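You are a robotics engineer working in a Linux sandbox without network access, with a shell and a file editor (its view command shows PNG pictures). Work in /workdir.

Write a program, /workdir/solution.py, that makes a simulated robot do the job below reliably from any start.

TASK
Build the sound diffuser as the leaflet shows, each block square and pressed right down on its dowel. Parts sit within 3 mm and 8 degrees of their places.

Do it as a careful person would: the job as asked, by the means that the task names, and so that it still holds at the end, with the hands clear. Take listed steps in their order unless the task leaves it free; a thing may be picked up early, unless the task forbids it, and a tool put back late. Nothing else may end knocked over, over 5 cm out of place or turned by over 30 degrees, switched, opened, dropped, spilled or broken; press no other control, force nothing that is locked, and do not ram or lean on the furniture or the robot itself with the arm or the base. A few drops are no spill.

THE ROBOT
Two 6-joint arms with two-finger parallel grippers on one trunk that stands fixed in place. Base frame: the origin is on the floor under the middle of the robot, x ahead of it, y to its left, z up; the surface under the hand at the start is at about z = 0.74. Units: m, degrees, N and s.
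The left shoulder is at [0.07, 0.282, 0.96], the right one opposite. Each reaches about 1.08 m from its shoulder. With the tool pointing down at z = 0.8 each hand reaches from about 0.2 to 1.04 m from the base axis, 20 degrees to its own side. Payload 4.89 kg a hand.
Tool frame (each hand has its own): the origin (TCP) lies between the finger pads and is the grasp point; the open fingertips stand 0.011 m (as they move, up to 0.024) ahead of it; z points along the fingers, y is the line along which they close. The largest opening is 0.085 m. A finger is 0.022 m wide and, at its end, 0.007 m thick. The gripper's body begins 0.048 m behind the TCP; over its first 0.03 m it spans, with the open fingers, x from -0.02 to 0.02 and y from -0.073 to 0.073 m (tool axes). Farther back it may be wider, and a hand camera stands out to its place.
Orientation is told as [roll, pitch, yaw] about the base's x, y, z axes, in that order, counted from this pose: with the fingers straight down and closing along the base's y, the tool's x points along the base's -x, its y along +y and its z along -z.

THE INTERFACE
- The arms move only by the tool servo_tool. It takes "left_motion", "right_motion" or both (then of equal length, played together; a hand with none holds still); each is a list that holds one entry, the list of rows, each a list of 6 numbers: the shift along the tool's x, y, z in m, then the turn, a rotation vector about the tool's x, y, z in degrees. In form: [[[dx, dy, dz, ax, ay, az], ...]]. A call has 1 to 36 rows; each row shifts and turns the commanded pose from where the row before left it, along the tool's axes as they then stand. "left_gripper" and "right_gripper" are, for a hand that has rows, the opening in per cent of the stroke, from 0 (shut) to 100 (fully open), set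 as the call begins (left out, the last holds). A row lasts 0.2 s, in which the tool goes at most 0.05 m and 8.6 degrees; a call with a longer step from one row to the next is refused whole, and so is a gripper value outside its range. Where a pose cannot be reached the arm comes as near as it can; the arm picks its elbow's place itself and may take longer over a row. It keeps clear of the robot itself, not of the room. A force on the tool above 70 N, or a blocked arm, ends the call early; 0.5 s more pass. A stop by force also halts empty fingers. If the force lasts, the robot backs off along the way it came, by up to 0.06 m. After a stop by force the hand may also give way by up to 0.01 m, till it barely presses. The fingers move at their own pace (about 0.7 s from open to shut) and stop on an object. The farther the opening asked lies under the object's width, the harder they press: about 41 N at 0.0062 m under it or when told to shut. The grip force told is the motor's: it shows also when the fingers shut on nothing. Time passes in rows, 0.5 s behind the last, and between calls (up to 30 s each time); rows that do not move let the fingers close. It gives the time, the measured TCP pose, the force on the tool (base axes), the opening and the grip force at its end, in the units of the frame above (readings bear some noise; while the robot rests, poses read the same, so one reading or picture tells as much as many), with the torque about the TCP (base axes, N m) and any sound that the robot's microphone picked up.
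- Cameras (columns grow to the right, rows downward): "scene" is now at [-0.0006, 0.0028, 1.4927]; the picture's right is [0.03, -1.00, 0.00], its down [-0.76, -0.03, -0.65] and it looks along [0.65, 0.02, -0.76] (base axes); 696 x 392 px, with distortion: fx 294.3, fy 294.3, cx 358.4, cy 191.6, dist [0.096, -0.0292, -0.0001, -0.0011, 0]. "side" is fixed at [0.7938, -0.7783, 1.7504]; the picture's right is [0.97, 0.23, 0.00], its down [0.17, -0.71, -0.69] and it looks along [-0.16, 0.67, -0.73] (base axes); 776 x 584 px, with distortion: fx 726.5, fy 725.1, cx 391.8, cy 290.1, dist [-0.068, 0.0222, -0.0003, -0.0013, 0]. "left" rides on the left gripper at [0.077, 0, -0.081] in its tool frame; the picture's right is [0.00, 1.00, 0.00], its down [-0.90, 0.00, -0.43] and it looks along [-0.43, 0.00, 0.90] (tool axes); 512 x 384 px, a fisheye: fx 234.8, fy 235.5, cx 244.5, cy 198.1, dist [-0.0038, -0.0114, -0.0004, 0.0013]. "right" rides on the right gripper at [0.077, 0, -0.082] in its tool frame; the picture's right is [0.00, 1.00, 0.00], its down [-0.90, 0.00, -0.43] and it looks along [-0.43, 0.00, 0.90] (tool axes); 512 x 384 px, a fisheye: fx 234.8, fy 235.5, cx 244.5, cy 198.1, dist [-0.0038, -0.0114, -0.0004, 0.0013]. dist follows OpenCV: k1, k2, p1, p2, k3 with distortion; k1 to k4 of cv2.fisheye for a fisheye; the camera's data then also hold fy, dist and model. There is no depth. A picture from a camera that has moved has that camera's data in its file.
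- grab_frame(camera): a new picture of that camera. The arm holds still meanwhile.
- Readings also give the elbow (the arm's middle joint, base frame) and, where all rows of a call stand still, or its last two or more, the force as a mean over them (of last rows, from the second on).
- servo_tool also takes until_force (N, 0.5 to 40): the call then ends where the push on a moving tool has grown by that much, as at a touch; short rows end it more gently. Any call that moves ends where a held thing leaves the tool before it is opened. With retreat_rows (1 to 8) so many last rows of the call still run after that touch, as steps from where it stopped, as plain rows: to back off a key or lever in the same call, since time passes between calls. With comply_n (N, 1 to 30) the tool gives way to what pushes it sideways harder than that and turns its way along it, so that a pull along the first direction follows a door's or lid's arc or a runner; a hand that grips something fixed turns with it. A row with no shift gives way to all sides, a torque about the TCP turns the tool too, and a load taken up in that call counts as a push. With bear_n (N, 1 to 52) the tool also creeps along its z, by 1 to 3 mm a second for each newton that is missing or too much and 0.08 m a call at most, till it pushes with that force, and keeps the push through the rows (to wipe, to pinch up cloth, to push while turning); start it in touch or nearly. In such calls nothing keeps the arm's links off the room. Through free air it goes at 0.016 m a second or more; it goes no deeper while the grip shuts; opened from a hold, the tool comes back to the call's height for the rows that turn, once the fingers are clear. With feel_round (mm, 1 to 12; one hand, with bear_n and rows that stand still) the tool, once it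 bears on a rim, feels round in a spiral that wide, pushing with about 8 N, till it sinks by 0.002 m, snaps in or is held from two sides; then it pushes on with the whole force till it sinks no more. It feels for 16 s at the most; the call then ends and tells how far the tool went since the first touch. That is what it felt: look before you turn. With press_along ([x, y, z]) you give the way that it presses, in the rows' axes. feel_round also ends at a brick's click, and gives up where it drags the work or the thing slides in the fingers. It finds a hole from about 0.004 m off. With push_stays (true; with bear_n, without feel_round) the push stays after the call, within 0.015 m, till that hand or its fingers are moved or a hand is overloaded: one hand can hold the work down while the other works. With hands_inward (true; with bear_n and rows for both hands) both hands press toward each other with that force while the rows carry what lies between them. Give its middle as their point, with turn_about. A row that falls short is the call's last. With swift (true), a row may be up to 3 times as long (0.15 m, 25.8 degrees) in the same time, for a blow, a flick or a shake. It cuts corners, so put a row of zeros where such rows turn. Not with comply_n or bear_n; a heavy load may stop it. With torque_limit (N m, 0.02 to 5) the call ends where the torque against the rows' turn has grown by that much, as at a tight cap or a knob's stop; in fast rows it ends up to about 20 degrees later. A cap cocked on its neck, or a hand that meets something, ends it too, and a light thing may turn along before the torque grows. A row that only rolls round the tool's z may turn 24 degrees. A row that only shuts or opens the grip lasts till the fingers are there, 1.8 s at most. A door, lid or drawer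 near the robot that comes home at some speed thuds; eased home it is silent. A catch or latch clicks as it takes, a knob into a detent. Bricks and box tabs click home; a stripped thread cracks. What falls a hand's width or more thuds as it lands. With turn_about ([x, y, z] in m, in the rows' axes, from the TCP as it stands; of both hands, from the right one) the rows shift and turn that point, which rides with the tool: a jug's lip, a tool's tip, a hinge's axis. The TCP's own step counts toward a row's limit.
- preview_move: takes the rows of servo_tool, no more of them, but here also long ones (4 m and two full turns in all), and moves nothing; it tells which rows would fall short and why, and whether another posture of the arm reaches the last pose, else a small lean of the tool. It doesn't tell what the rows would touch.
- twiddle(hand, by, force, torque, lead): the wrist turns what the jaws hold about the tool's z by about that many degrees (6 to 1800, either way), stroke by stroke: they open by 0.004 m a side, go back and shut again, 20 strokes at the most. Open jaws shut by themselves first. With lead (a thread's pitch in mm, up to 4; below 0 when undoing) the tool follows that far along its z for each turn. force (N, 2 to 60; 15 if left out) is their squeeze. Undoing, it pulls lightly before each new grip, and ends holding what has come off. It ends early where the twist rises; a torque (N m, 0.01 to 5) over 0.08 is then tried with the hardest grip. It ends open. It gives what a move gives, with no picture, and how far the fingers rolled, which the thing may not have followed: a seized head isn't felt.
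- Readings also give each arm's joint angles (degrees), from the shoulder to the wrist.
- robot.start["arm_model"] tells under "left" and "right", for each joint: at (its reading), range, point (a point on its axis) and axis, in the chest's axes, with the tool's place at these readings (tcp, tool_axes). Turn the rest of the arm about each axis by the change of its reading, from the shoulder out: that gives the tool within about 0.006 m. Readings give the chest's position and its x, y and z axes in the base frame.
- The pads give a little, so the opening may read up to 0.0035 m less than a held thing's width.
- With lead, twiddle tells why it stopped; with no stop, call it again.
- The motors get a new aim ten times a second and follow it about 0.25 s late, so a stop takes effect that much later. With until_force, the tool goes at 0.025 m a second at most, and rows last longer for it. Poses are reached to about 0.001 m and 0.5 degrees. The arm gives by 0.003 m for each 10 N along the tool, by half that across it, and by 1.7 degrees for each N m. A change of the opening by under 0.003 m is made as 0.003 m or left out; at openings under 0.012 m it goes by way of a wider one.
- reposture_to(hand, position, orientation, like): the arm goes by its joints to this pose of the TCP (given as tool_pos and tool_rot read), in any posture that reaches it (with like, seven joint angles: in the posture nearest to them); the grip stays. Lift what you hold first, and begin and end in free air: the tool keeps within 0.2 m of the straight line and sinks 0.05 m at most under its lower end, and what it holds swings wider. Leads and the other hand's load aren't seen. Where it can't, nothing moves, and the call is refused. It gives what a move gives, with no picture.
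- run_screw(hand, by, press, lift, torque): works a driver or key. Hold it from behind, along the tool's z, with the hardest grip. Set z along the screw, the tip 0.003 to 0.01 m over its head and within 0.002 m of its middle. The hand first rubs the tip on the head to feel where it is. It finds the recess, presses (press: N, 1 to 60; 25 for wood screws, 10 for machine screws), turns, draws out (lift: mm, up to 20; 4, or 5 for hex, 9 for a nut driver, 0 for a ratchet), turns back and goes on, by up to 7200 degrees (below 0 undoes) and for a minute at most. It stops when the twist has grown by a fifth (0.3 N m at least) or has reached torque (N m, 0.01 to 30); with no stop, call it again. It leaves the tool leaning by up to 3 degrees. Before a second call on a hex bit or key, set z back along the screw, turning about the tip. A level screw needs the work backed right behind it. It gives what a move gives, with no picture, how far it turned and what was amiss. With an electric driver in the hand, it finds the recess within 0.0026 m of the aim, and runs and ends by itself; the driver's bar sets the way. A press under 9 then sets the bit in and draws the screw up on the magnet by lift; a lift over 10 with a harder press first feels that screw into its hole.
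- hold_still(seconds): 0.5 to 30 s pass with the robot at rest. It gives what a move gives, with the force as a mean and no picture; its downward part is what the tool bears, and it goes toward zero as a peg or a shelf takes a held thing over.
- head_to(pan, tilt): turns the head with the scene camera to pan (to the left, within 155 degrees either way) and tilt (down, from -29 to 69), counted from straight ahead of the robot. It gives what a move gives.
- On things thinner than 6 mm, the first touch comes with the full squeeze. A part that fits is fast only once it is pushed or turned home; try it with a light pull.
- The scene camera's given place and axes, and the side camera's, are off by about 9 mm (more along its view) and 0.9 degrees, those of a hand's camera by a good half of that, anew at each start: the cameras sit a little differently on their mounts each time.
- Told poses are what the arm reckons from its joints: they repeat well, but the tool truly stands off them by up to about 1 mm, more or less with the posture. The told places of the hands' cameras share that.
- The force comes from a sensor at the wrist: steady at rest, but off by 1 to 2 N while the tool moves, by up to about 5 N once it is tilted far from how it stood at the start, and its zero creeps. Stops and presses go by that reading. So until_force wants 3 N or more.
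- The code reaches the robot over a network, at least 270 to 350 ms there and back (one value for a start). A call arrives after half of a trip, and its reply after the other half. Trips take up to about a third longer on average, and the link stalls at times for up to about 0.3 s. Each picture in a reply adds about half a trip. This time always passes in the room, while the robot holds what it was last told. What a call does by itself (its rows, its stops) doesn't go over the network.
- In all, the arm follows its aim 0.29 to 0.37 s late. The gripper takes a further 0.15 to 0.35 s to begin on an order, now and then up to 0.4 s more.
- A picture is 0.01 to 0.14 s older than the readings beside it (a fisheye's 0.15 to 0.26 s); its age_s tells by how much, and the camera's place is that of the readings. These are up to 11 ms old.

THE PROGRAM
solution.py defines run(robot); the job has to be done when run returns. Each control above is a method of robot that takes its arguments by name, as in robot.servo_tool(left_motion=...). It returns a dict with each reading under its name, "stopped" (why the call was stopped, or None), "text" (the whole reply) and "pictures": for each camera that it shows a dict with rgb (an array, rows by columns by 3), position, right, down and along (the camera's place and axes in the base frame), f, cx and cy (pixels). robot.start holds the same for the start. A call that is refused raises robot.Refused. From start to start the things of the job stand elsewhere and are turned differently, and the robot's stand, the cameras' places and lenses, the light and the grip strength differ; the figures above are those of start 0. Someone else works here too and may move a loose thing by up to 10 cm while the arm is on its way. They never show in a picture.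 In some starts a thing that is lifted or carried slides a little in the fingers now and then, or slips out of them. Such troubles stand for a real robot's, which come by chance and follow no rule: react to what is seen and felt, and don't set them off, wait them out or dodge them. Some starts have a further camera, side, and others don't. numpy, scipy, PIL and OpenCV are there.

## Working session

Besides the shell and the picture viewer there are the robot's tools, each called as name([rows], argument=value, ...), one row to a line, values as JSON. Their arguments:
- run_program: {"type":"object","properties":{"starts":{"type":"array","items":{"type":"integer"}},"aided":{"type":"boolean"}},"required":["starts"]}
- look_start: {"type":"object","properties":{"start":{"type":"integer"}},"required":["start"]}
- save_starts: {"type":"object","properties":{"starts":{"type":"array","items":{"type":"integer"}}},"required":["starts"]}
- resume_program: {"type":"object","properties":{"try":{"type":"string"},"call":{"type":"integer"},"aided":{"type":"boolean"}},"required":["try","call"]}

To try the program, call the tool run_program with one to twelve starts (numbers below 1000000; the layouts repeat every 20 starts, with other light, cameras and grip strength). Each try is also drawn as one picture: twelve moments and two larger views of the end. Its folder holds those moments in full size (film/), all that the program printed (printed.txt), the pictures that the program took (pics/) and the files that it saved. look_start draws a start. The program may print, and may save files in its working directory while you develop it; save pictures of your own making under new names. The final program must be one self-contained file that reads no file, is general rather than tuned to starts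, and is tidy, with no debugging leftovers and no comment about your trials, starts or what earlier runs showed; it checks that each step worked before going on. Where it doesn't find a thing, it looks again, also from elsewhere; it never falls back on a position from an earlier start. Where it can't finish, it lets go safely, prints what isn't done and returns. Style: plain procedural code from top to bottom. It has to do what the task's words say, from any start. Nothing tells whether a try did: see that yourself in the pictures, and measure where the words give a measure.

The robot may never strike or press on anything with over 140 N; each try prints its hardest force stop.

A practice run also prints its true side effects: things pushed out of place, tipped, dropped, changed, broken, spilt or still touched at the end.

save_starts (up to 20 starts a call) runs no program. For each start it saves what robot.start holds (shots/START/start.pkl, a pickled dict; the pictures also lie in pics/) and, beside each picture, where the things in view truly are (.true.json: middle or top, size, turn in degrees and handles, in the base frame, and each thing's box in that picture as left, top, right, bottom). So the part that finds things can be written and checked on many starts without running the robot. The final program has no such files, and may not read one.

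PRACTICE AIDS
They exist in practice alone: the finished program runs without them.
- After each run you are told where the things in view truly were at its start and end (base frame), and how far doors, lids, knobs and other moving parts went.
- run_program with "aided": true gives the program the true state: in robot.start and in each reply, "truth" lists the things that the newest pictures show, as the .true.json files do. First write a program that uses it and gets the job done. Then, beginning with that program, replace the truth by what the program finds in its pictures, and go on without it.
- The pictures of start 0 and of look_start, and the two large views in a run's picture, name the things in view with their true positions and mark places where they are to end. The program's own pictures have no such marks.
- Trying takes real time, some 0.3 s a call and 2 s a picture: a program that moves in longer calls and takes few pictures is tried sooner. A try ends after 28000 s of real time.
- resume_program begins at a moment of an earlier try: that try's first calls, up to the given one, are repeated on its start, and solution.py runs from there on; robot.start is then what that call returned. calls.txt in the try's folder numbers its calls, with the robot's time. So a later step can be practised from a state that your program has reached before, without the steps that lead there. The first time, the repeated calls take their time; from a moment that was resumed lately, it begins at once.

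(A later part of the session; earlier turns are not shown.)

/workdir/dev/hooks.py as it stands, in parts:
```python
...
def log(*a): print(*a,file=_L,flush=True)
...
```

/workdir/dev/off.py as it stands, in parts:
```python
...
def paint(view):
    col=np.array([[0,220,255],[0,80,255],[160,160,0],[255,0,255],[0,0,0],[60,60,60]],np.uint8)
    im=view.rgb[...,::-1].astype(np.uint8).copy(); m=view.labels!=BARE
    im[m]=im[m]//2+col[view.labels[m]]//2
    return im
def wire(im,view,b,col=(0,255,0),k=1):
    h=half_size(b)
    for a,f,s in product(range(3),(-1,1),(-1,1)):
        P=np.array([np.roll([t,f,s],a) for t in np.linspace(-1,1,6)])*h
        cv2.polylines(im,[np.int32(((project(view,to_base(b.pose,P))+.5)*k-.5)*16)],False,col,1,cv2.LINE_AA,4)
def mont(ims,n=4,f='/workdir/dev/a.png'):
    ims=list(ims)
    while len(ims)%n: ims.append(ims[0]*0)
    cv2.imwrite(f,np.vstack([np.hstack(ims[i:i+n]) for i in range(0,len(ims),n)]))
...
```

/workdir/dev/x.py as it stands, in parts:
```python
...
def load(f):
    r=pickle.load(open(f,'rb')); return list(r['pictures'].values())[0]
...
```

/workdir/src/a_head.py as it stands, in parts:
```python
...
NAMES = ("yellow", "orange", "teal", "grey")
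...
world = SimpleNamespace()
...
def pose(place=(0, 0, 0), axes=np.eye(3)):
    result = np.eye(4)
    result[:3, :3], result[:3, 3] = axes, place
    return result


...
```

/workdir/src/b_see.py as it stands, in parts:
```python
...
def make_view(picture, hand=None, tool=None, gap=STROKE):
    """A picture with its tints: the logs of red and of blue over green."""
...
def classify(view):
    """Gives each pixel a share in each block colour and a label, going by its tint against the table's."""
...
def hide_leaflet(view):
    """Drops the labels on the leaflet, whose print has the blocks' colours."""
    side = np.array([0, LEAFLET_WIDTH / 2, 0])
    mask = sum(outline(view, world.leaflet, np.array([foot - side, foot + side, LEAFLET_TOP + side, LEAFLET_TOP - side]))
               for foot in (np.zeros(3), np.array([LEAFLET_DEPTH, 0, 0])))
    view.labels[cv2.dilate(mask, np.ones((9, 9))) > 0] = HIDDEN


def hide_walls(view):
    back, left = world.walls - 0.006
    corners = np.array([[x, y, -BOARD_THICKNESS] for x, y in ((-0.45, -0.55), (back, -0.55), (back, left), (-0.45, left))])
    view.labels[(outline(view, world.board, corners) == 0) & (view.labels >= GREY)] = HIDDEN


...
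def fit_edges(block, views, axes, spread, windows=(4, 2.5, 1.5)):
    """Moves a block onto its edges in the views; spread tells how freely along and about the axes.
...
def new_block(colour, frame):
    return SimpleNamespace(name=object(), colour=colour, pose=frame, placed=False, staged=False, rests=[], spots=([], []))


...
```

run_program(starts=[0,5,13,15], aided=true)

```text
start 0: the program ran to its end; ended at 1676 s after 755 calls; force stops 0; side effects: none; picture: runs/007_start0/film.png
truly, at the start (base frame, m): yellow diffuser block middle [0.558, 0.21, 0.755], turned -68.0 degrees; yellow diffuser block middle [0.493, 0.056, 0.755], turned -134.0 degrees; yellow diffuser block middle [0.442, 0.207, 0.755], turned -104.0 degrees; orange diffuser block middle [0.656, 0.33, 0.767], turned -104.0 degrees; orange diffuser block middle [0.576, -0.168, 0.767], turned -64.0 degrees; orange diffuser block middle [0.711, 0.414, 0.759], turned -109.0 degrees; orange diffuser block middle [0.656, -0.186, 0.759], turned -125.0 degrees; teal diffuser block middle [0.874, 0.379, 0.759], turned 15.0 degrees; teal diffuser block middle [0.844, -0.16, 0.759], turned 151.0 degrees; teal diffuser block middle [0.667, 0.241, 0.759], turned 166.0 degrees; teal diffuser block middle [0.646, -0.077, 0.78], turned -97.0 degrees; grey diffuser block middle [0.738, 0.247, 0.792], turned -93.0 degrees; grey diffuser block middle [0.73, -0.03, 0.759], turned 11.0 degrees; grey diffuser block middle [0.736, 0.309, 0.792], turned -108.0 degrees; grey diffuser block middle [0.743, -0.116, 0.792], turned -113.0 degrees; diffuser leaflet middle [0.914, 0.111, 0.873], turned -93.0 degrees
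truly, at the end (base frame, m): yellow diffuser block middle [0.607, 0.11, 0.767], turned -90.0 degrees; yellow diffuser block middle [0.647, 0.15, 0.767], turned -90.0 degrees; yellow diffuser block middle [0.687, 0.03, 0.767], turned -90.0 degrees; orange diffuser block middle [0.727, 0.07, 0.78], turned -90.0 degrees; orange diffuser block middle [0.687, 0.11, 0.78], turned 0.0 degrees; orange diffuser block middle [0.607, 0.15, 0.78], turned 90.0 degrees; orange diffuser block middle [0.647, 0.03, 0.78], turned 90.0 degrees; teal diffuser block middle [0.607, 0.03, 0.792], turned 91.0 degrees; teal diffuser block middle [0.647, 0.11, 0.792], turned 90.0 degrees; teal diffuser block middle [0.687, 0.07, 0.792], turned 90.0 degrees; teal diffuser block middle [0.727, 0.15, 0.792], turned -90.0 degrees; grey diffuser block middle [0.687, 0.15, 0.805], turned -90.0 degrees; grey diffuser block middle [0.418, 0.04, 0.759], turned -89.0 degrees; grey diffuser block middle [0.727, 0.03, 0.805], turned -180.0 degrees; grey diffuser block middle [0.728, 0.11, 0.805], turned -90.0 degrees; preamp valve middle [0.615, -0.492, 0.775], turned -90.0 degrees
Looking again: the fingers didn't close on the block's faces
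Looking again: the fingers didn't close on the block's faces
Looking again: the fingers didn't close on the block's faces
Looking again: the fingers didn't close on the block's faces
Looking again: the fingers didn't close on the block's faces
Looking again: the fingers didn't close on the block's faces
Looking again: the fingers didn't close on the block's faces
Looking again: the fingers didn't close on the block's faces
Looking again: the fingers didn't close on the block's faces
Looking again: the fingers didn't close on the block's faces
Looking again: the fingers didn't close on the block's faces
Not done: [(3, 2)]
calls 755 pics 201 real 911

start 5: the program ran to its end; ended at 1464 s after 660 calls; force stops 0; side effects: none; picture: runs/007_start5/film.png
truly, at the start (base frame, m): yellow diffuser block middle [0.535, 0.238, 0.755], turned -57.0 degrees; yellow diffuser block middle [0.492, 0.044, 0.755], turned -155.0 degrees; yellow diffuser block middle [0.573, 0.339, 0.755], turned -104.0 degrees; orange diffuser block middle [0.673, 0.358, 0.759], turned 178.0 degrees; orange diffuser block middle [0.598, -0.172, 0.767], turned -98.0 degrees; orange diffuser block middle [0.608, 0.464, 0.759], turned -57.0 degrees; orange diffuser block middle [0.648, -0.251, 0.767], turned -95.0 degrees; teal diffuser block middle [0.771, 0.401, 0.78], turned -109.0 degrees; teal diffuser block middle [0.739, -0.225, 0.759], turned 36.0 degrees; teal diffuser block middle [0.65, 0.253, 0.78], turned -92.0 degrees; teal diffuser block middle [0.681, -0.058, 0.78], turned -77.0 degrees; grey diffuser block middle [0.74, 0.229, 0.792], turned -60.0 degrees; grey diffuser block middle [0.751, -0.058, 0.792], turned -81.0 degrees; grey diffuser block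 middle [0.743, 0.328, 0.792], turned -118.0 degrees; grey diffuser block middle [0.719, -0.125, 0.792], turned -99.0 degrees
truly, at the end (base frame, m): yellow diffuser block middle [0.607, 0.11, 0.767], turned -89.0 degrees; yellow diffuser block middle [0.647, 0.15, 0.767], turned -90.0 degrees; yellow diffuser block middle [0.687, 0.03, 0.767], turned -90.0 degrees; orange diffuser block middle [0.687, 0.11, 0.78], turned 90.0 degrees; orange diffuser block middle [0.727, 0.07, 0.78], turned -89.0 degrees; orange diffuser block middle [0.607, 0.15, 0.779], turned 90.0 degrees; orange diffuser block middle [0.647, 0.03, 0.78], turned -180.0 degrees; teal diffuser block middle [0.688, 0.07, 0.792], turned -90.0 degrees; teal diffuser block middle [0.607, 0.03, 0.792], turned 90.0 degrees; teal diffuser block middle [0.727, 0.15, 0.792], turned -90.0 degrees; teal diffuser block middle [0.647, 0.11, 0.792], turned 180.0 degrees; grey diffuser block middle [0.74, 0.229, 0.792], turned -60.0 degrees; grey diffuser block middle [0.687, 0.15, 0.805], turned -90.0 degrees; grey diffuser block middle [0.727, 0.03, 0.805], turned -90.0 degrees; grey diffuser block middle [0.727, 0.11, 0.805], turned -90.0 degrees; preamp valve middle [0.615, -0.492, 0.775], turned -90.0 degrees
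Looking again: a yellow block isn't where it was
Looking again: a yellow block isn't where it was
Looking again: a yellow block isn't where it was
Looking again: a yellow block isn't where it was
Looking again: a yellow block isn't where it was
Looking again: a yellow block isn't where it was
Looking again: a yellow block isn't where it was
Looking again: a yellow block isn't where it was
Looking again: a yellow block isn't where it was
Looking again: a yellow block isn't where it was
Looking again: a yellow block isn't where it was
Not done: [(3, 2)]
calls 660 pics 175 real 798

start 13: the program ran to its end; ended at 1326 s after 576 calls; force stops 0; side effects: none; picture: runs/007_start13/film.png
truly, at the start (base frame, m): yellow diffuser block middle [0.534, 0.252, 0.755], turned 60.0 degrees; yellow diffuser block middle [0.531, -0.052, 0.755], turned -114.0 degrees; yellow diffuser block middle [0.601, 0.308, 0.755], turned -81.0 degrees; orange diffuser block middle [0.678, 0.321, 0.767], turned -92.0 degrees; orange diffuser block middle [0.754, -0.178, 0.759], turned 87.0 degrees; orange diffuser block middle [0.572, 0.429, 0.759], turned 87.0 degrees; orange diffuser block middle [0.684, -0.33, 0.759], turned 143.0 degrees; teal diffuser block middle [0.785, 0.372, 0.759], turned 90.0 degrees; teal diffuser block middle [0.815, -0.204, 0.78], turned -99.0 degrees; teal diffuser block middle [0.65, 0.245, 0.78], turned -89.0 degrees; teal diffuser block middle [0.54, 0.033, 0.78], turned -99.0 degrees; grey diffuser block middle [0.785, 0.185, 0.792], turned -86.0 degrees; grey diffuser block middle [0.743, -0.021, 0.759], turned -1.0 degrees; grey diffuser block middle [0.742, 0.27, 0.792], turned -113.0 degrees; grey diffuser block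 middle [0.691, -0.135, 0.792], turned -95.0 degrees; filter capacitor middle [0.677, -0.492, 0.783], turned -90.0 degrees
truly, at the end (base frame, m): yellow diffuser block middle [0.687, 0.03, 0.767], turned 90.0 degrees; yellow diffuser block middle [0.647, 0.15, 0.767], turned -180.0 degrees; yellow diffuser block middle [0.607, 0.11, 0.767], turned -90.0 degrees; orange diffuser block middle [0.727, 0.07, 0.78], turned -180.0 degrees; orange diffuser block middle [0.607, 0.15, 0.78], turned 90.0 degrees; orange diffuser block middle [0.687, 0.11, 0.78], turned 90.0 degrees; orange diffuser block middle [0.647, 0.03, 0.78], turned 91.0 degrees; teal diffuser block middle [0.647, 0.11, 0.792], turned 90.0 degrees; teal diffuser block middle [0.607, 0.03, 0.792], turned -90.0 degrees; teal diffuser block middle [0.727, 0.15, 0.792], turned -90.0 degrees; teal diffuser block middle [0.687, 0.07, 0.792], turned -89.0 degrees; grey diffuser block middle [0.785, 0.185, 0.792], turned -86.0 degrees; grey diffuser block middle [0.744, -0.026, 0.759], turned 4.0 degrees; grey diffuser block middle [0.742, 0.27, 0.792], turned -113.0 degrees; grey diffuser block middle [0.691, -0.135, 0.792], turned -95.0 degrees; preamp valve middle [0.615, -0.492, 0.775], turned -90.0 degrees
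Looking again: the fingers didn't close on the block's faces
Looking again: a yellow block isn't where it was
Looking again: a yellow block isn't where it was
Looking again: a yellow block isn't where it was
Looking again: a yellow block isn't where it was
Looking again: a yellow block isn't where it was
Looking again: a yellow block isn't where it was
Looking again: a yellow block isn't where it was
Looking again: a yellow block isn't where it was
Looking again: a yellow block isn't where it was
Looking again: a yellow block isn't where it was
Not done: [(0, 1), (0, 3), (1, 0), (3, 2)]
calls 576 pics 172 real 736

start 15: the program ran to its end; ended at 4615 s after 2466 calls; force stops 0; side effects: none; picture: runs/007_start15/film.png
truly, at the start (base frame, m): yellow diffuser block middle [0.576, 0.174, 0.755], turned -98.0 degrees; yellow diffuser block middle [0.62, -0.069, 0.755], turned 44.0 degrees; yellow diffuser block middle [0.688, 0.231, 0.755], turned -52.0 degrees; orange diffuser block middle [0.752, 0.317, 0.767], turned -74.0 degrees; orange diffuser block middle [0.726, -0.163, 0.767], turned -118.0 degrees; orange diffuser block middle [0.659, 0.416, 0.767], turned -106.0 degrees; orange diffuser block middle [0.769, -0.307, 0.759], turned 106.0 degrees; teal diffuser block middle [0.914, 0.375, 0.759], turned -100.0 degrees; teal diffuser block middle [0.925, -0.224, 0.759], turned -56.0 degrees; teal diffuser block middle [0.758, 0.244, 0.78], turned -84.0 degrees; teal diffuser block middle [0.728, -0.051, 0.759], turned 36.0 degrees; grey diffuser block middle [0.829, 0.223, 0.759], turned 27.0 degrees; grey diffuser block middle [0.82, -0.047, 0.759], turned -160.0 degrees; grey diffuser block middle [0.846, 0.315, 0.792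], turned -75.0 degrees; grey diffuser block middle [0.84, -0.133, 0.792], turned -101.0 degrees
truly, at the end (base frame, m): yellow diffuser block middle [0.787, 0.03, 0.767], turned -90.0 degrees; yellow diffuser block middle [0.747, 0.15, 0.767], turned 91.0 degrees; yellow diffuser block middle [0.707, 0.11, 0.767], turned -90.0 degrees; orange diffuser block middle [0.517, 0.042, 0.767], turned -89.0 degrees; orange diffuser block middle [0.827, 0.07, 0.779], turned -90.0 degrees; orange diffuser block middle [0.659, 0.416, 0.767], turned -106.0 degrees; orange diffuser block middle [0.769, -0.307, 0.759], turned 106.0 degrees; teal diffuser block middle [0.914, 0.375, 0.759], turned -100.0 degrees; teal diffuser block middle [0.925, -0.224, 0.759], turned -56.0 degrees; teal diffuser block middle [0.758, 0.244, 0.78], turned -84.0 degrees; teal diffuser block middle [0.728, -0.051, 0.759], turned 36.0 degrees; grey diffuser block middle [0.829, 0.223, 0.759], turned 27.0 degrees; grey diffuser block middle [0.82, -0.047, 0.759], turned -160.0 degrees; grey diffuser block middle [0.846, 0.315, 0.792], turned -75.0 degrees; grey diffuser block middle [0.84, -0.133, 0.792], turned -101.0 degrees; preamp valve middle [0.715, -0.492, 0.775], turned -90.0 degrees
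Looking again: the arm fell short
Looking again: the table wasn't felt
Looking again: the table wasn't felt
Looking again: the table wasn't felt
Looking again: the table wasn't felt
Looking again: a orange block isn't where it was
Looking again: the table wasn't felt
Looking again: the table wasn't felt
Looking again: the table wasn't felt
Looking again: the table wasn't felt
Looking again: the table wasn't felt
Not done: [(0, 2), (1, 1), (2, 3), (3, 0), (0, 0), (1, 2), (2, 1), (3, 3), (0, 1), (0, 3), (1, 0), (3, 2)]
calls 2466 pics 321 real 3085
```

```bash
cd /workdir; cat > dev/lg.sh <<'EOF'
#!/bin/bash
# lg.sh run pattern before after [nth]
f=/workdir/runs/$1/log.txt; n=$(grep -nE "$2" $f | sed -n "${5:-1}p" | cut -d: -f1)
sed -n "$((n-$3)),$((n+$4))p" $f | sed -E 's/stopped in row ([0-9]+) \((left|right) hand\): the force on the tool changed by as mu?c?h? ?/STOP\1 /; s/ +/ /g' | cut -c1-${W:-190}
EOF
chmod +x dev/lg.sh; echo ---0; dev/lg.sh 007_start0 SETBACK 9 0; echo ---5; dev/lg.sh 007_start5 SETBACK 5 0; echo ---13; dev/lg.sh 007_start13 SETBACK 8 0;  dev/lg.sh 007_start13 SETBACK 5 0 2; echo ---15; dev/lg.sh 007_start15 SETBACK 16 0; dev/lg.sh 007_start15 SETBACK 14 0 2; grep -c PICK runs/007_start15/log.txt
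```

```text
---0
 358 l 1 {'ipper': 71} [416.6 78.1 779.6] [ -0.1 -12. -90.2] F [0.4 0.8 0.5] g59.5 t826/469
 359 l 4 [416.4 78.4 832.3] [ 0.2 -12.1 -90.2] F [-0.1 1. 0.5] g59.5 t828/469
PICK left grey [416.9 38.8 758.9] up-0.0 staged [ 0. 55. -89.8] 0.06
 360 l 14 {'ipper': 71} [418. 26.7 832.9] [ 0.2 55. -89.4] F [ 1.9 -2.6 1.3] g59.5 t831/471
 361 pic 71 left
 scene [(1.0, 'g', 57), (1.0, 'o', 56)]
 fit 0.95 share 1.00 moved [ 1.1 -0.1 1.5] [-0.1 -0. 0.1] err [ 0.8 0.7 -0.1] (yaw -90.0 tilt 90)
 362 l 15 {'force': 5} [416.6 28. 767.6] [ 0.1 55. -89.9] F [ 1.5 -2.6 0.9] g59.5 t836/473
 363 l 1 {'ipper': 0} [416.7 27.9 767.6] [ -0.4 55. -90.4] F [ 1.5 -2.4 0.7] g45.3 t838/474
SETBACK the fingers didn't close on the block's faces
---5
INSERTED True
PICK left grey [739.9 229.4 792. ] up1.0 [ 0.1 -0. 30.5] 0.06
 397 l 6 {'ipper': 71} [739.4 230.5 900.1] [ 0. 0.2 30.8] F [-0.4 -1.3 -0.5] g60.1 t935/517
 398 pic 65 left
 scene [(0.09, 'y', 64), (0.66, 't', 44)]
SETBACK a yellow block isn't where it was
---13
INSERTED True
PICK left orange [ 755.2 -177.5 758.7] up0.0 [-20.1 -12. 86.5] 0.06
 176 l 19 {'ipper': 71} [ 745.6 -190.6 832.8] [-19.9 -12.1 86.2] F [-0.6 -0.4 2.1] g60.3 t423/249
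 177 pic 38 left
 scene [(1.0, 'g', 39), (1.0, 'o', 64)]
 fit 0.87 share 1.00 moved [ 0.4 0.5 -0.3] [-0.3 -0.4 -1. ] err [ 0.6 0.2 -0.3] (yaw 87.0 tilt 90)
 178 l 12 {'force': 5} [ 746.4 -190.9 780.2] [-19.9 -11.8 87.7] F [0. 0.2 1.7] g60.0 t427/251
 179 l 1 {'ipper': 0} [ 746.1 -191.5 785.8] [-19.7 -11.6 87.7] F [-2.5 -0.9 11.5] g42.0 t429/253
SETBACK the fingers didn't close on the block's faces
INSERTED True
PICK left grey [785.7 185.5 792.1] up1.0 [ 0. -0.1 2.8] 0.06
 337 l 9 {'ipper': 71} [786. 185.3 899.4] [ 0. -0.2 2.7] F [-0.3 -0.3 1.4] g60.3 t823/461
 338 pic 72 left
 scene [(0.17, 'y', 64), (0.74, 't', 47)]
SETBACK a yellow block isn't where it was
---15
 101 l 2 [830.2 70.3 823.7] [-0.3 -0.3 0.2] F [-0.1 0.1 -0.7] g38.5 t221/138
 102 l 2 [827.1 70.9 823.6] [ 0.2 -0.3 0.7] F [ 0.4 -0.4 -0.5] g38.5 t222/139
 103 l 2 [826.5 70. 823.3] [ 0.2 -0.3 0.6] F [0.6 0.3 0.2] g38.5 t224/139
 104 l 2 [827.6 70.5 823. ] [-0.3 -0.3 0.2] F [-0.1 -0.1 -0.5] g38.5 t225/140
 105 l 8 {'force': 7} [826.2 70.7 822.5] [ 0.2 -0.3 0.7] F [1.1 0.6 0.4] g38.5 STOP5 t227/141
 106 l 2 [826.3 70.7 825.2] [ 0.2 -0.3 0.7] F [ 0.1 -0.3 -0.4] g38.5 t228/142
 107 l 2 [828.4 72. 824.9] [ 0.2 -0.3 0.7] F [ 0. -0.1 -0.5] g38.5 t230/142
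 108 l 9 {'force': 7} [828.9 71.1 815.6] [-0.6 -0.4 0.7] F [ 1.6 -3.6 -2.1] g38.5 STOP8 t232/144
 109 l 16 {'force': 22} [830.1 70.7 806.8] [-0.4 -1.1 0.7] F [ 0.3 -0.9 19.7] g38.5 t236/146
 110 l 1 {'ipper': 61} [829.9 70.8 806.7] [-0.4 -1.2 0.7] F [0.4 0.3 0. ] g52.5 t238/147
 111 l 3 [829.1 71.4 830.3] [ 0. -0.7 0.7] F [-0.1 0.3 -0.5] g52.5 t240/148
PRESS_HOME
 112 l 2 {'ipper': 0} [826.4 71. 854.6] [-0.1 0.2 0.1] F [-0.3 0.8 0. ] g0.0 t242/148
 113 l 1 {'ipper': 0} [826.4 71. 854.7] [-0.1 0.2 0.1] F [0. 0.4 0.3] g0.0 t243/149
 114 l 24 {'force': 35} [827. 70.6 829.4] [-0.2 -0.1 0.6] F [-8.6 1. 33.4] g0.0 ['heard: snap'] t249/151
 115 l 2 [827.9 71.8 841.3] [ 0.3 -0.1 0.6] F [-0.1 0.1 -0.1] g0.0 t250/152
SETBACK the arm fell short
 269 l 15 {'force': 7} [829.1 68.6 839.8] [0. 0. 0.6] F [-0.6 -0.9 0.1] g38.5 STOP5 t538/339
 270 l 2 [829. 68.7 842.8] [-0.1 -0.1 0.6] F [-0.5 0.1 -1. ] g38.5 t539/340
 271 l 2 [825.7 72.3 842.4] [ 0. -0.1 0.6] F [-1.1 0. -0.3] g38.5 t541/340
 272 l 16 {'force': 7} [825.6 72.4 839.6] [0. 0. 0.1] F [-0.7 0.3 0.8] g38.5 STOP6 t543/342
 273 l 2 [825.7 72.3 842.6] [ 0. -0.5 0.1] F [-0.4 -0.4 -0.8] g38.5 t544/343
 274 l 2 [825.6 72.4 851.8] [0.5 0. 0.6] F [-0.7 0.3 -1.3] g38.5 t545/344
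INSERTED False
SETDOWN foot
 275 l 12 [517.5 36.8 827.3] [-0.2 0. 0.7] F [-0.6 0.4 0.2] g38.5 t549/346
 276 pic 46 left
 fit 0.25 share 0.87 moved [ 0.2 -0. 0.1] [ 0. -0.1 -0. ] err [ -1.3 1.2 -26.2] (yaw 1.0 tilt 0)
 HOLD True [-5.3 0.5 41.9] [ 24.2 0. -52. ] err [ 4.8 1.2 -36.6] (yaw 1.0 tilt 0)
 277 l 18 [517.7 24.5 818.7] [ 0.3 25.2 -89.8] F [-1.3 0.9 -0.9] g38.5 t555/353
 278 l 11 {'force': 4} [516.6 25. 794.5] [ -0.2 24.6 -89.4] F [-0.3 0.1 -0.6] g38.5 t559/355
SETBACK the table wasn't felt
35
```

```bash
cd /workdir; grep -vE '^  [0-9]|up1.0 h|0.0 h' runs/007_start15/log.txt | sed -E 's/ +/ /g' | cut -c1-150 | sed -n '1,5p;26,58p'; dev/lg.sh 007_start15 'INSERT .1, 1' 0 14
cat >> dev/off.py <<'EOF'
def restore(run,i):
    m=pickle.load(open(f'/workdir/runs/{run}/meta.pkl','rb'))[i] if isinstance(run,str) else run[i]
    vars(world).update(m['world']); world.blocks=[]; world.held=None
    for c,p,placed,held in m['blocks']:
        b=new_block(c,p.copy()); b.placed=placed; world.blocks.append(b)
        if held: world.held=b
    return view_of(m)
def view_of(m):
    v=make_view(dict(m['lens'],rgb=cv2.imdecode(m['jpg'],1)),m['hand'],m['tool'],m['gap']); v.truth=m['truth']
    if m['hand'] in world.tints: classify(v); hide_leaflet(v); hide_walls(v)
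    return v
def shown(v,mode='w',crop=(96,416,90,330),k=1.6):
    im=paint(v) if 'p' in mode else np.uint8(np.clip(v.rgb[...,::-1]*1.3,0,255))
    im=cv2.resize(im,None,fx=k,fy=k,interpolation=cv2.INTER_CUBIC)
    if 'w' in mode:
        for b in world.blocks:
            if 'a' in mode or b is world.held: wire(im,v,b,k=k)
    return im[int(crop[2]*k):int(crop[3]*k),int(crop[0]*k):int(crop[1]*k)]
EOF
python - <<'EOF'
exec(open('/workdir/dev/off.py').read())
ims=[]
for run,i,mode in (('007_start5',65,'a'),('007_start5',65,'pwa'),('006_start1',57,''),('006_start1',57,'pw'),('007_start15',46,''),('007_start15',46,'w')):
    v=restore(run,i); ims.append(shown(v,mode,(0,512,0,384),1) if 'a' in mode else shown(v,mode))
mont(ims,3)
EOF
```

```text
CAL left 6 True [766.3 90.2 750.8] [-4. 2.4 13. -5.5 7.6 -0.8]
SUR 6 [700. 496.] [148.4 -29. -12. ]
CAL right 3 True [766.8 90.2 750.8] [ 0.2 -1.4 12.4 -2.1 7.3 -9.9]
SUR 15 [380. 496.] [149. -28. -12.]
BLOCKS 15 
 HOLD True [ 0.4 0.3 18.7] [ 0.1 0. -57.3] err [-0.8 0.7 -1.3] (yaw -89.0 tilt 0)
PRESS_HOME
INSERTED True
PICK left orange [ 728.3 -162.2 766.6] up1.0 [ -0. -0.1 -27.2] 0.06
 scene [(0.98, 'g', 59), (1.0, 'o', 64)]
 fit 0.96 share 1.00 moved [ 2.7 -1. 0.1] [-0. -0. -0.] err [-0.6 1.2 -0.4] (yaw -118.0 tilt 0)
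INSERT (0, 2)
 fit 0.96 share 1.00 moved [0.2 0.3 0.2] [ 0. -0.1 0. ] err [-2. 1. -1.1] (yaw -90.0 tilt 0)
 HOLD True [ 1.6 0.3 31.6] [ -0.3 0. -57.3] err [-2. 1. -1.1] (yaw -90.0 tilt 0)
PRESS_HOME
SETBACK the arm fell short
SUR 8 [380. 496.] [149. -28. -12.]
BLOCKS 14 
SUR 13 [380. 496.] [149. -28. -12.]
BLOCKS 14 
SUR 18 [380. 496.] [149. -27. -12.]
BLOCKS 14 
PICK left orange [749.5 318.4 766.6] up1.0 [ 0. 0.1 -75.3] 0.05
 scene [(0.98, 't', 61), (1.0, 'g', 46)]
 fit 0.92 share 1.00 moved [-0.9 1.8 -0. ] [ 0. 0. -1.6] err [-0.5 1. -0.3] (yaw -74.0 tilt 0)
INSERT (0, 2)
 fit 0.50 share 1.00 moved [ 0.1 0.4 -0.2] [0. 0. 0.] err [-1. 0.5 -3.3] (yaw 1.0 tilt 0)
 HOLD True [-0.1 0.5 29.6] [ -0.5 0. -57.3] err [-0.9 0.6 -1.2] (yaw 1.0 tilt 0)
INSERTED False
SETDOWN foot
 fit 0.29 share 0.93 moved [-0.2 0. -0.1] [0. 0. 0.] err [ -1. 0.2 -24.1] (yaw 0.0 tilt 0)
 HOLD True [-0.8 0.6 6.9] [ 0.6 0.1 -57.3] err [-0.8 0.2 -1.5] (yaw 0.0 tilt 0)
PICK left orange [517.1 37.2 766.3] up1.0 staged [ 0. -0. 0.6] 0.06
 scene [(1.0, 'o', 64), (1.0, 'y', 63)]
 fit 0.96 share 1.00 moved [ 0.3 0.1 -0.1] [ 0. -0.1 -0.3] err [-1.2 1.3 -0.6] (yaw 0.0 tilt 0)
INSERT (0, 2)
 fit 0.75 share 1.00 moved [-0.1 0.5 -0.8] [ 0. 0.1 -0. ] err [-0.4 0.5 -2.8] (yaw 1.0 tilt 1)
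 HOLD True [ 0.6 0.5 31.4] [ -0.2 0. -57.3] err [-0.4 0.5 -2.8] (yaw 1.0 tilt 1)sed: -e expression #1, char 5: invalid usage of line address 0
```

View /workdir/dev/a.png

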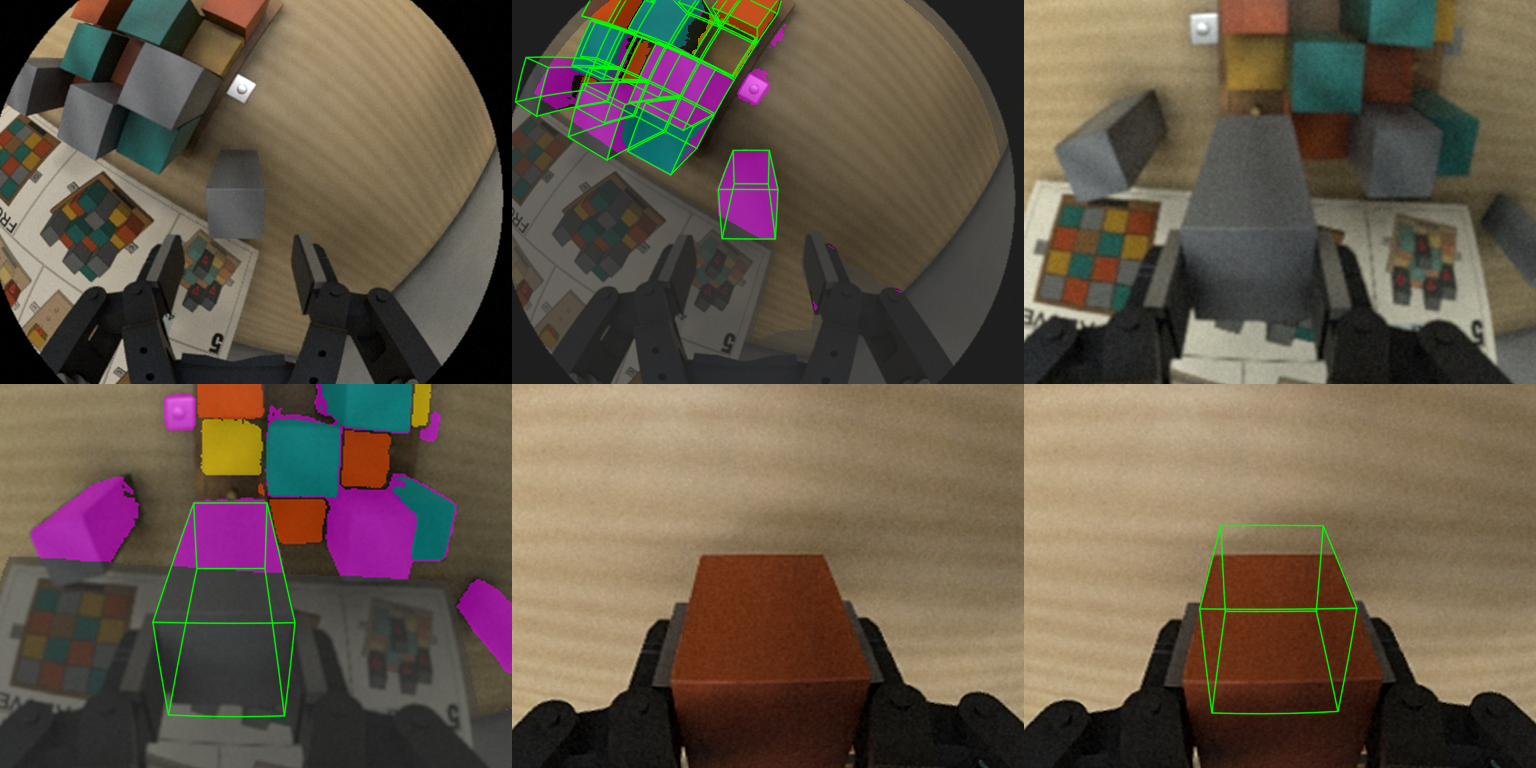

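```bash
cd /workdir; cat > dev/t4.py <<'EOF'
exec(open('/workdir/dev/off.py').read())
for run in sys.argv[1:]:
    M=pickle.load(open(f'runs/{run}/meta.pkl','rb')); E=[]
    for i,m in enumerate(M):
        if not any(b[3] for b in m['blocks']) or (run=='007_start15' and i>40): continue
        v=restore(M,i); b=world.held; R=v.tool[:3,:3]
        t=min([t for t in m['truth'] if t['name'].startswith(NAMES[b.colour]+' d')],key=lambda t:np.linalg.norm(t['centre']-b.pose[:3,3]))
        d=(t['centre']-b.pose[:3,3])@R*1000; p=b.pose.copy()
        r=fit_edges(b,[v],R,(0.003,0.0005,0.003,0.003,0.04,0.003),(6,3,1.5))
        e=(b.pose-p)[:3,3]@R*1000; a=Rotation.from_matrix(b.pose[:3,:3]@p[:3,:3].T).as_rotvec(degrees=True)@R
        if abs(d).max()>2.2 or r<.7 or abs(e-d).max()>2: print('  ',i,NAMES[b.colour],'true',d.round(1),'tilt',t['tilt'],'fit %.2f'%r,e.round(1),a[1].round(1),'toolz %.2f'%R[2,2])
        else: E.append([*e,a[1],*(e-d)])
    print(run,len(E),'mean',np.mean(E,0),'sd',np.std(E,0))
EOF
python dev/t4.py 006_start1 007_start0 007_start5 007_start13 007_start15; for r in 006_start1 007_start0 007_start5 007_start13; do awk '/^INSERT /{n=0} /force.: 7/{n++} /^PRESS_HOME/{printf "P"} /^INSERTED/{printf "%d ", n}' runs/$r/log.txt; echo; done; grep -h -A1 "force': 22" runs/007_start{0,5,13}/log.txt | grep force | grep -vc snap
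```

```text
   33 orange true [-0.   0.7  4.3] tilt 0 fit 0.92 [-0.2  0.1  3.8] 1.0 toolz -1.00
   35 orange true [-0.7  0.1 -2.8] tilt 90 fit 0.88 [-1.2  0.1 -2.2] -0.9 toolz -1.00
   41 orange true [0.1 0.7 9.5] tilt 0 fit 0.67 [1.5 0.  3.8] 3.8 toolz -1.00
   57 grey true [-0.5  1.2  4.6] tilt 0 fit 0.78 [0.2 0.1 4.5] 0.5 toolz -1.00
006_start1 17 mean [-0.    0.04 -0.07  0.1   0.11 -0.36  0.3 ] sd [0.73 0.14 0.62 0.76 0.63 0.42 0.81]
   29 orange true [ 0.4  0.1 -0.3] tilt 0 fit 0.75 [-1.3 -0.4  3.4] 4.5 toolz -0.82
   36 orange true [-0.1  0.  -0.1] tilt 0 fit 0.62 [-1.5 -0.2  4.1] 4.8 toolz -0.82
   58 teal true [-1.  -0.5 -2.3] tilt 91 fit 0.89 [-1.4  0.2 -2.1] 0.4 toolz -0.91
   70 grey true [ 0.3  0.5 -3.3] tilt 90 fit 0.97 [-0.4  0.2 -3. ] 0.3 toolz -0.98
007_start0 31 mean [ 0.26  0.22 -0.36 -0.11  0.09  0.19  0.19] sd [0.32 0.15 0.58 0.47 0.55 0.33 0.47]
   29 orange true [-0.4 -0.2 -1.3] tilt 0 fit 0.75 [-0.2  0.   1.2] 3.4 toolz -0.82
   40 orange true [-0.1 -0.5 -1.6] tilt 0 fit 0.79 [-1.5 -0.4  2.3] 3.1 toolz -0.82
007_start5 20 mean [ 0.18  0.18 -0.14 -0.56  0.29  0.12  0.22] sd [0.42 0.17 0.54 0.6  0.64 0.31 0.61]
   49 orange true [ 1.4  0.3 -2.6] tilt 89 fit 0.87 [ 0.4  0.  -1.3] 0.9 toolz -0.81
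007_start13 19 mean [ 0.   -0.02 -0.04 -0.08 -0.06 -0.12  0.38] sd [0.44 0.09 0.56 0.52 0.6  0.35 0.54]
007_start15 4 mean [ 0.57  0.35 -0.41 -0.78  1.24  0.91  0.95] sd [0.51 0.1  0.47 0.32 0.41 0.14 0.33]
1 1 1 1 P1 1 1 1 1 1 1 1 P2 2 1 
1 1 1 1 1 1 1 1 1 1 1 1 1 2 
3 P1 P3 P2 P1 P1 P1 P1 1 P1 3 P1 P1 P2 
4 1 1 1 1 1 1 1 1 1 1 
4
```

```bash
cd /workdir; ls; cat build.sh; wc -l src/*; cat src/a_head.py
```

```text
__pycache__
build.sh
dev
pics
runs
shots
solution.py
src
start0
#!/bin/bash
cd /workdir; cat src/a_head.py src/b_see.py src/c_move.py src/d_job.py > solution.py
[ "$1" = final ] || cat dev/hooks.py >> solution.py
python -m py_compile solution.py; wc -l solution.py
  142 src/a_head.py
  451 src/b_see.py
  263 src/c_move.py
  335 src/d_job.py
 1191 total
"""Build the sound diffuser: fifteen blocks pressed onto the dowels of the board.

The hand cameras are calibrated on the board's printed grid, then the table is surveyed.
The blocks go on in the leaflet's order, shortest first. One that lies down, or that the
left hand can't take from straight above, is first stood up on the free table in front.
Poses are 4 x 4 matrices in the base frame; a block's z runs from its hole to its top.
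"""
from itertools import product
from types import SimpleNamespace

import cv2
import numpy as np
from scipy.ndimage import gaussian_filter1d
from scipy.optimize import least_squares, minimize
from scipy.spatial.transform import Rotation

# The kit.
YELLOW, ORANGE, TEAL, GREY, BARE, HIDDEN = range(6)
NAMES = ("yellow", "orange", "teal", "grey")
LENGTHS = (0.030, 0.055, 0.080, 0.105)
HALF = 0.019
PITCH = 0.040
BOARD_THICKNESS = 0.012
DOWEL = 0.012
LEAFLET_WIDTH = 0.420
LEAFLET_DEPTH = 0.193
LEAFLET_TOP = np.array([0.135, 0.0, 0.265])
# The leaflet's view from above, with the board's black strip below the last row.
PLAN = ((TEAL, GREY, ORANGE, GREY),
        (GREY, ORANGE, TEAL, YELLOW),
        (YELLOW, TEAL, None, ORANGE),
        (ORANGE, YELLOW, GREY, TEAL))

# The robot.
SIDES = {"left": 1, "right": -1}
TABLE_HEIGHT = 0.74
STROKE = 0.085
TIP = 0.023
REACH = 0.79
UP = np.array([0.0, 0.0, 1.0])
DOWN = np.diag([-1.0, 1.0, -1.0])
CAMERA_PLACE = np.array([0.077, 0.0, -0.0815])
CAMERA_AXES = np.array([[0, 1, 0], [-0.9026, 0, -0.4305], [-0.4305, 0, 0.9026]]).T

world = SimpleNamespace()


class Setback(Exception):
    """A step didn't work; the table has to be looked over before going on."""


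# ---------------------------------------------------------------- geometry

def turn(vector):
    return Rotation.from_rotvec(vector).as_matrix()


def euler(roll=0.0, pitch=0.0, yaw=0.0):
    return Rotation.from_euler("xyz", [roll, pitch, yaw], degrees=True).as_matrix()


def pose(place=(0, 0, 0), axes=np.eye(3)):
    result = np.eye(4)
    result[:3, :3], result[:3, 3] = axes, place
    return result


def nudged(frame, change):
    """The frame shifted and turned by six numbers in its own axes."""
    return frame @ pose(change[:3], turn(change[3:6]))


def raised(frame, height):
    return pose(UP * height) @ frame


def to_base(frame, points):
    return np.asarray(points) @ frame[:3, :3].T + frame[:3, 3]


def to_local(frame, points):
    return (np.asarray(points) - frame[:3, 3]) @ frame[:3, :3]


def unit(vectors):
    return vectors / (np.linalg.norm(vectors, axis=-1, keepdims=True) + 1e-12)


def lattice(*axes):
    return np.stack(np.meshgrid(*axes, indexing="ij"), -1).squeeze()


def half_size(block):
    return np.array([HALF, HALF, LENGTHS[block.colour] / 2])


def box_planes(frame, half):
    normals = np.vstack([frame[:3, :3].T, -frame[:3, :3].T])
    return np.c_[normals, -normals @ frame[:3, 3] - np.r_[half, half]]


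def leaflet_planes():
    """The leaflet and its prop as a wedge; its frame lies in the middle of its front foot."""
    planes = np.array([[*unit(np.cross(LEAFLET_TOP, [0, 1, 0])), 0], [1, 0, 0, -LEAFLET_DEPTH],
                       [0, 1, 0, -LEAFLET_WIDTH / 2], [0, -1, 0, -LEAFLET_WIDTH / 2],
                       [0, 0, 1, -LEAFLET_TOP[2]], [0, 0, -1, 0]])
    return planes @ np.linalg.inv(world.leaflet)


def distances(points, solids):
    """From each point to each solid, which is given by its six planes."""
    beyond = (points @ solids[..., :3].reshape(-1, 3).T).reshape(len(points), -1, 6) + solids[..., 3]
    return np.sqrt((np.maximum(beyond, 0) ** 2).sum(-1)) + np.minimum(beyond.max(-1), 0)


def screened(eye, points, solids):
    """Whether one of the solids stands between the eye and each point."""
    start = solids[..., :3] @ eye + solids[..., 3]
    slope = np.einsum("skc,nc->nsk", solids[..., :3], points - eye) + 1e-12
    crossing = -start / slope
    enter = np.where(slope < 0, crossing, 0).max(-1)
    leave = np.where(slope > 0, crossing, 1).min(-1)
    return (enter < leave).any(-1)


def hand_spheres(gap):
    """The gripper as spheres (x, y, z, radius) in its tool frame."""
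    tip = 0.0245 - 0.0135 * (gap / STROKE) ** 2.6
    spheres = [(0, 0, z, 0.04) for z in np.arange(-0.105, -0.22, -0.028)]
    for side in (-1, 1):
        for back, out, radius in ((0.004, 0.004, 0.004), (0.011, 0.004, 0.0045), (0.019, 0.006, 0.006),
                                  (0.029, 0.009, 0.008), (0.040, 0.014, 0.011), (0.052, 0.021, 0.012)):
            for x in (-1, 0, 1):
                spheres.append((x * max(0.0115 - radius, 0.004), side * (gap / 2 + out), tip - back, radius))
        knuckle, crank = np.array([gap / 2 + 0.021, tip - 0.052]), np.array([0.054 + gap / 25, -0.066 - gap / 5.5])
        for out, z in (crank, (knuckle + crank) / 2):
            spheres.append((0, side * out, z, 0.013))
        for x in (-0.008, 0.008):
            spheres += [(x, side * (gap / 2 + 0.006), tip - 0.058, 0.012), (x, side * 0.034, -0.078, 0.014),
                        (2 * x, side * 0.014, -0.068, 0.020)]
    return np.array(spheres)
```

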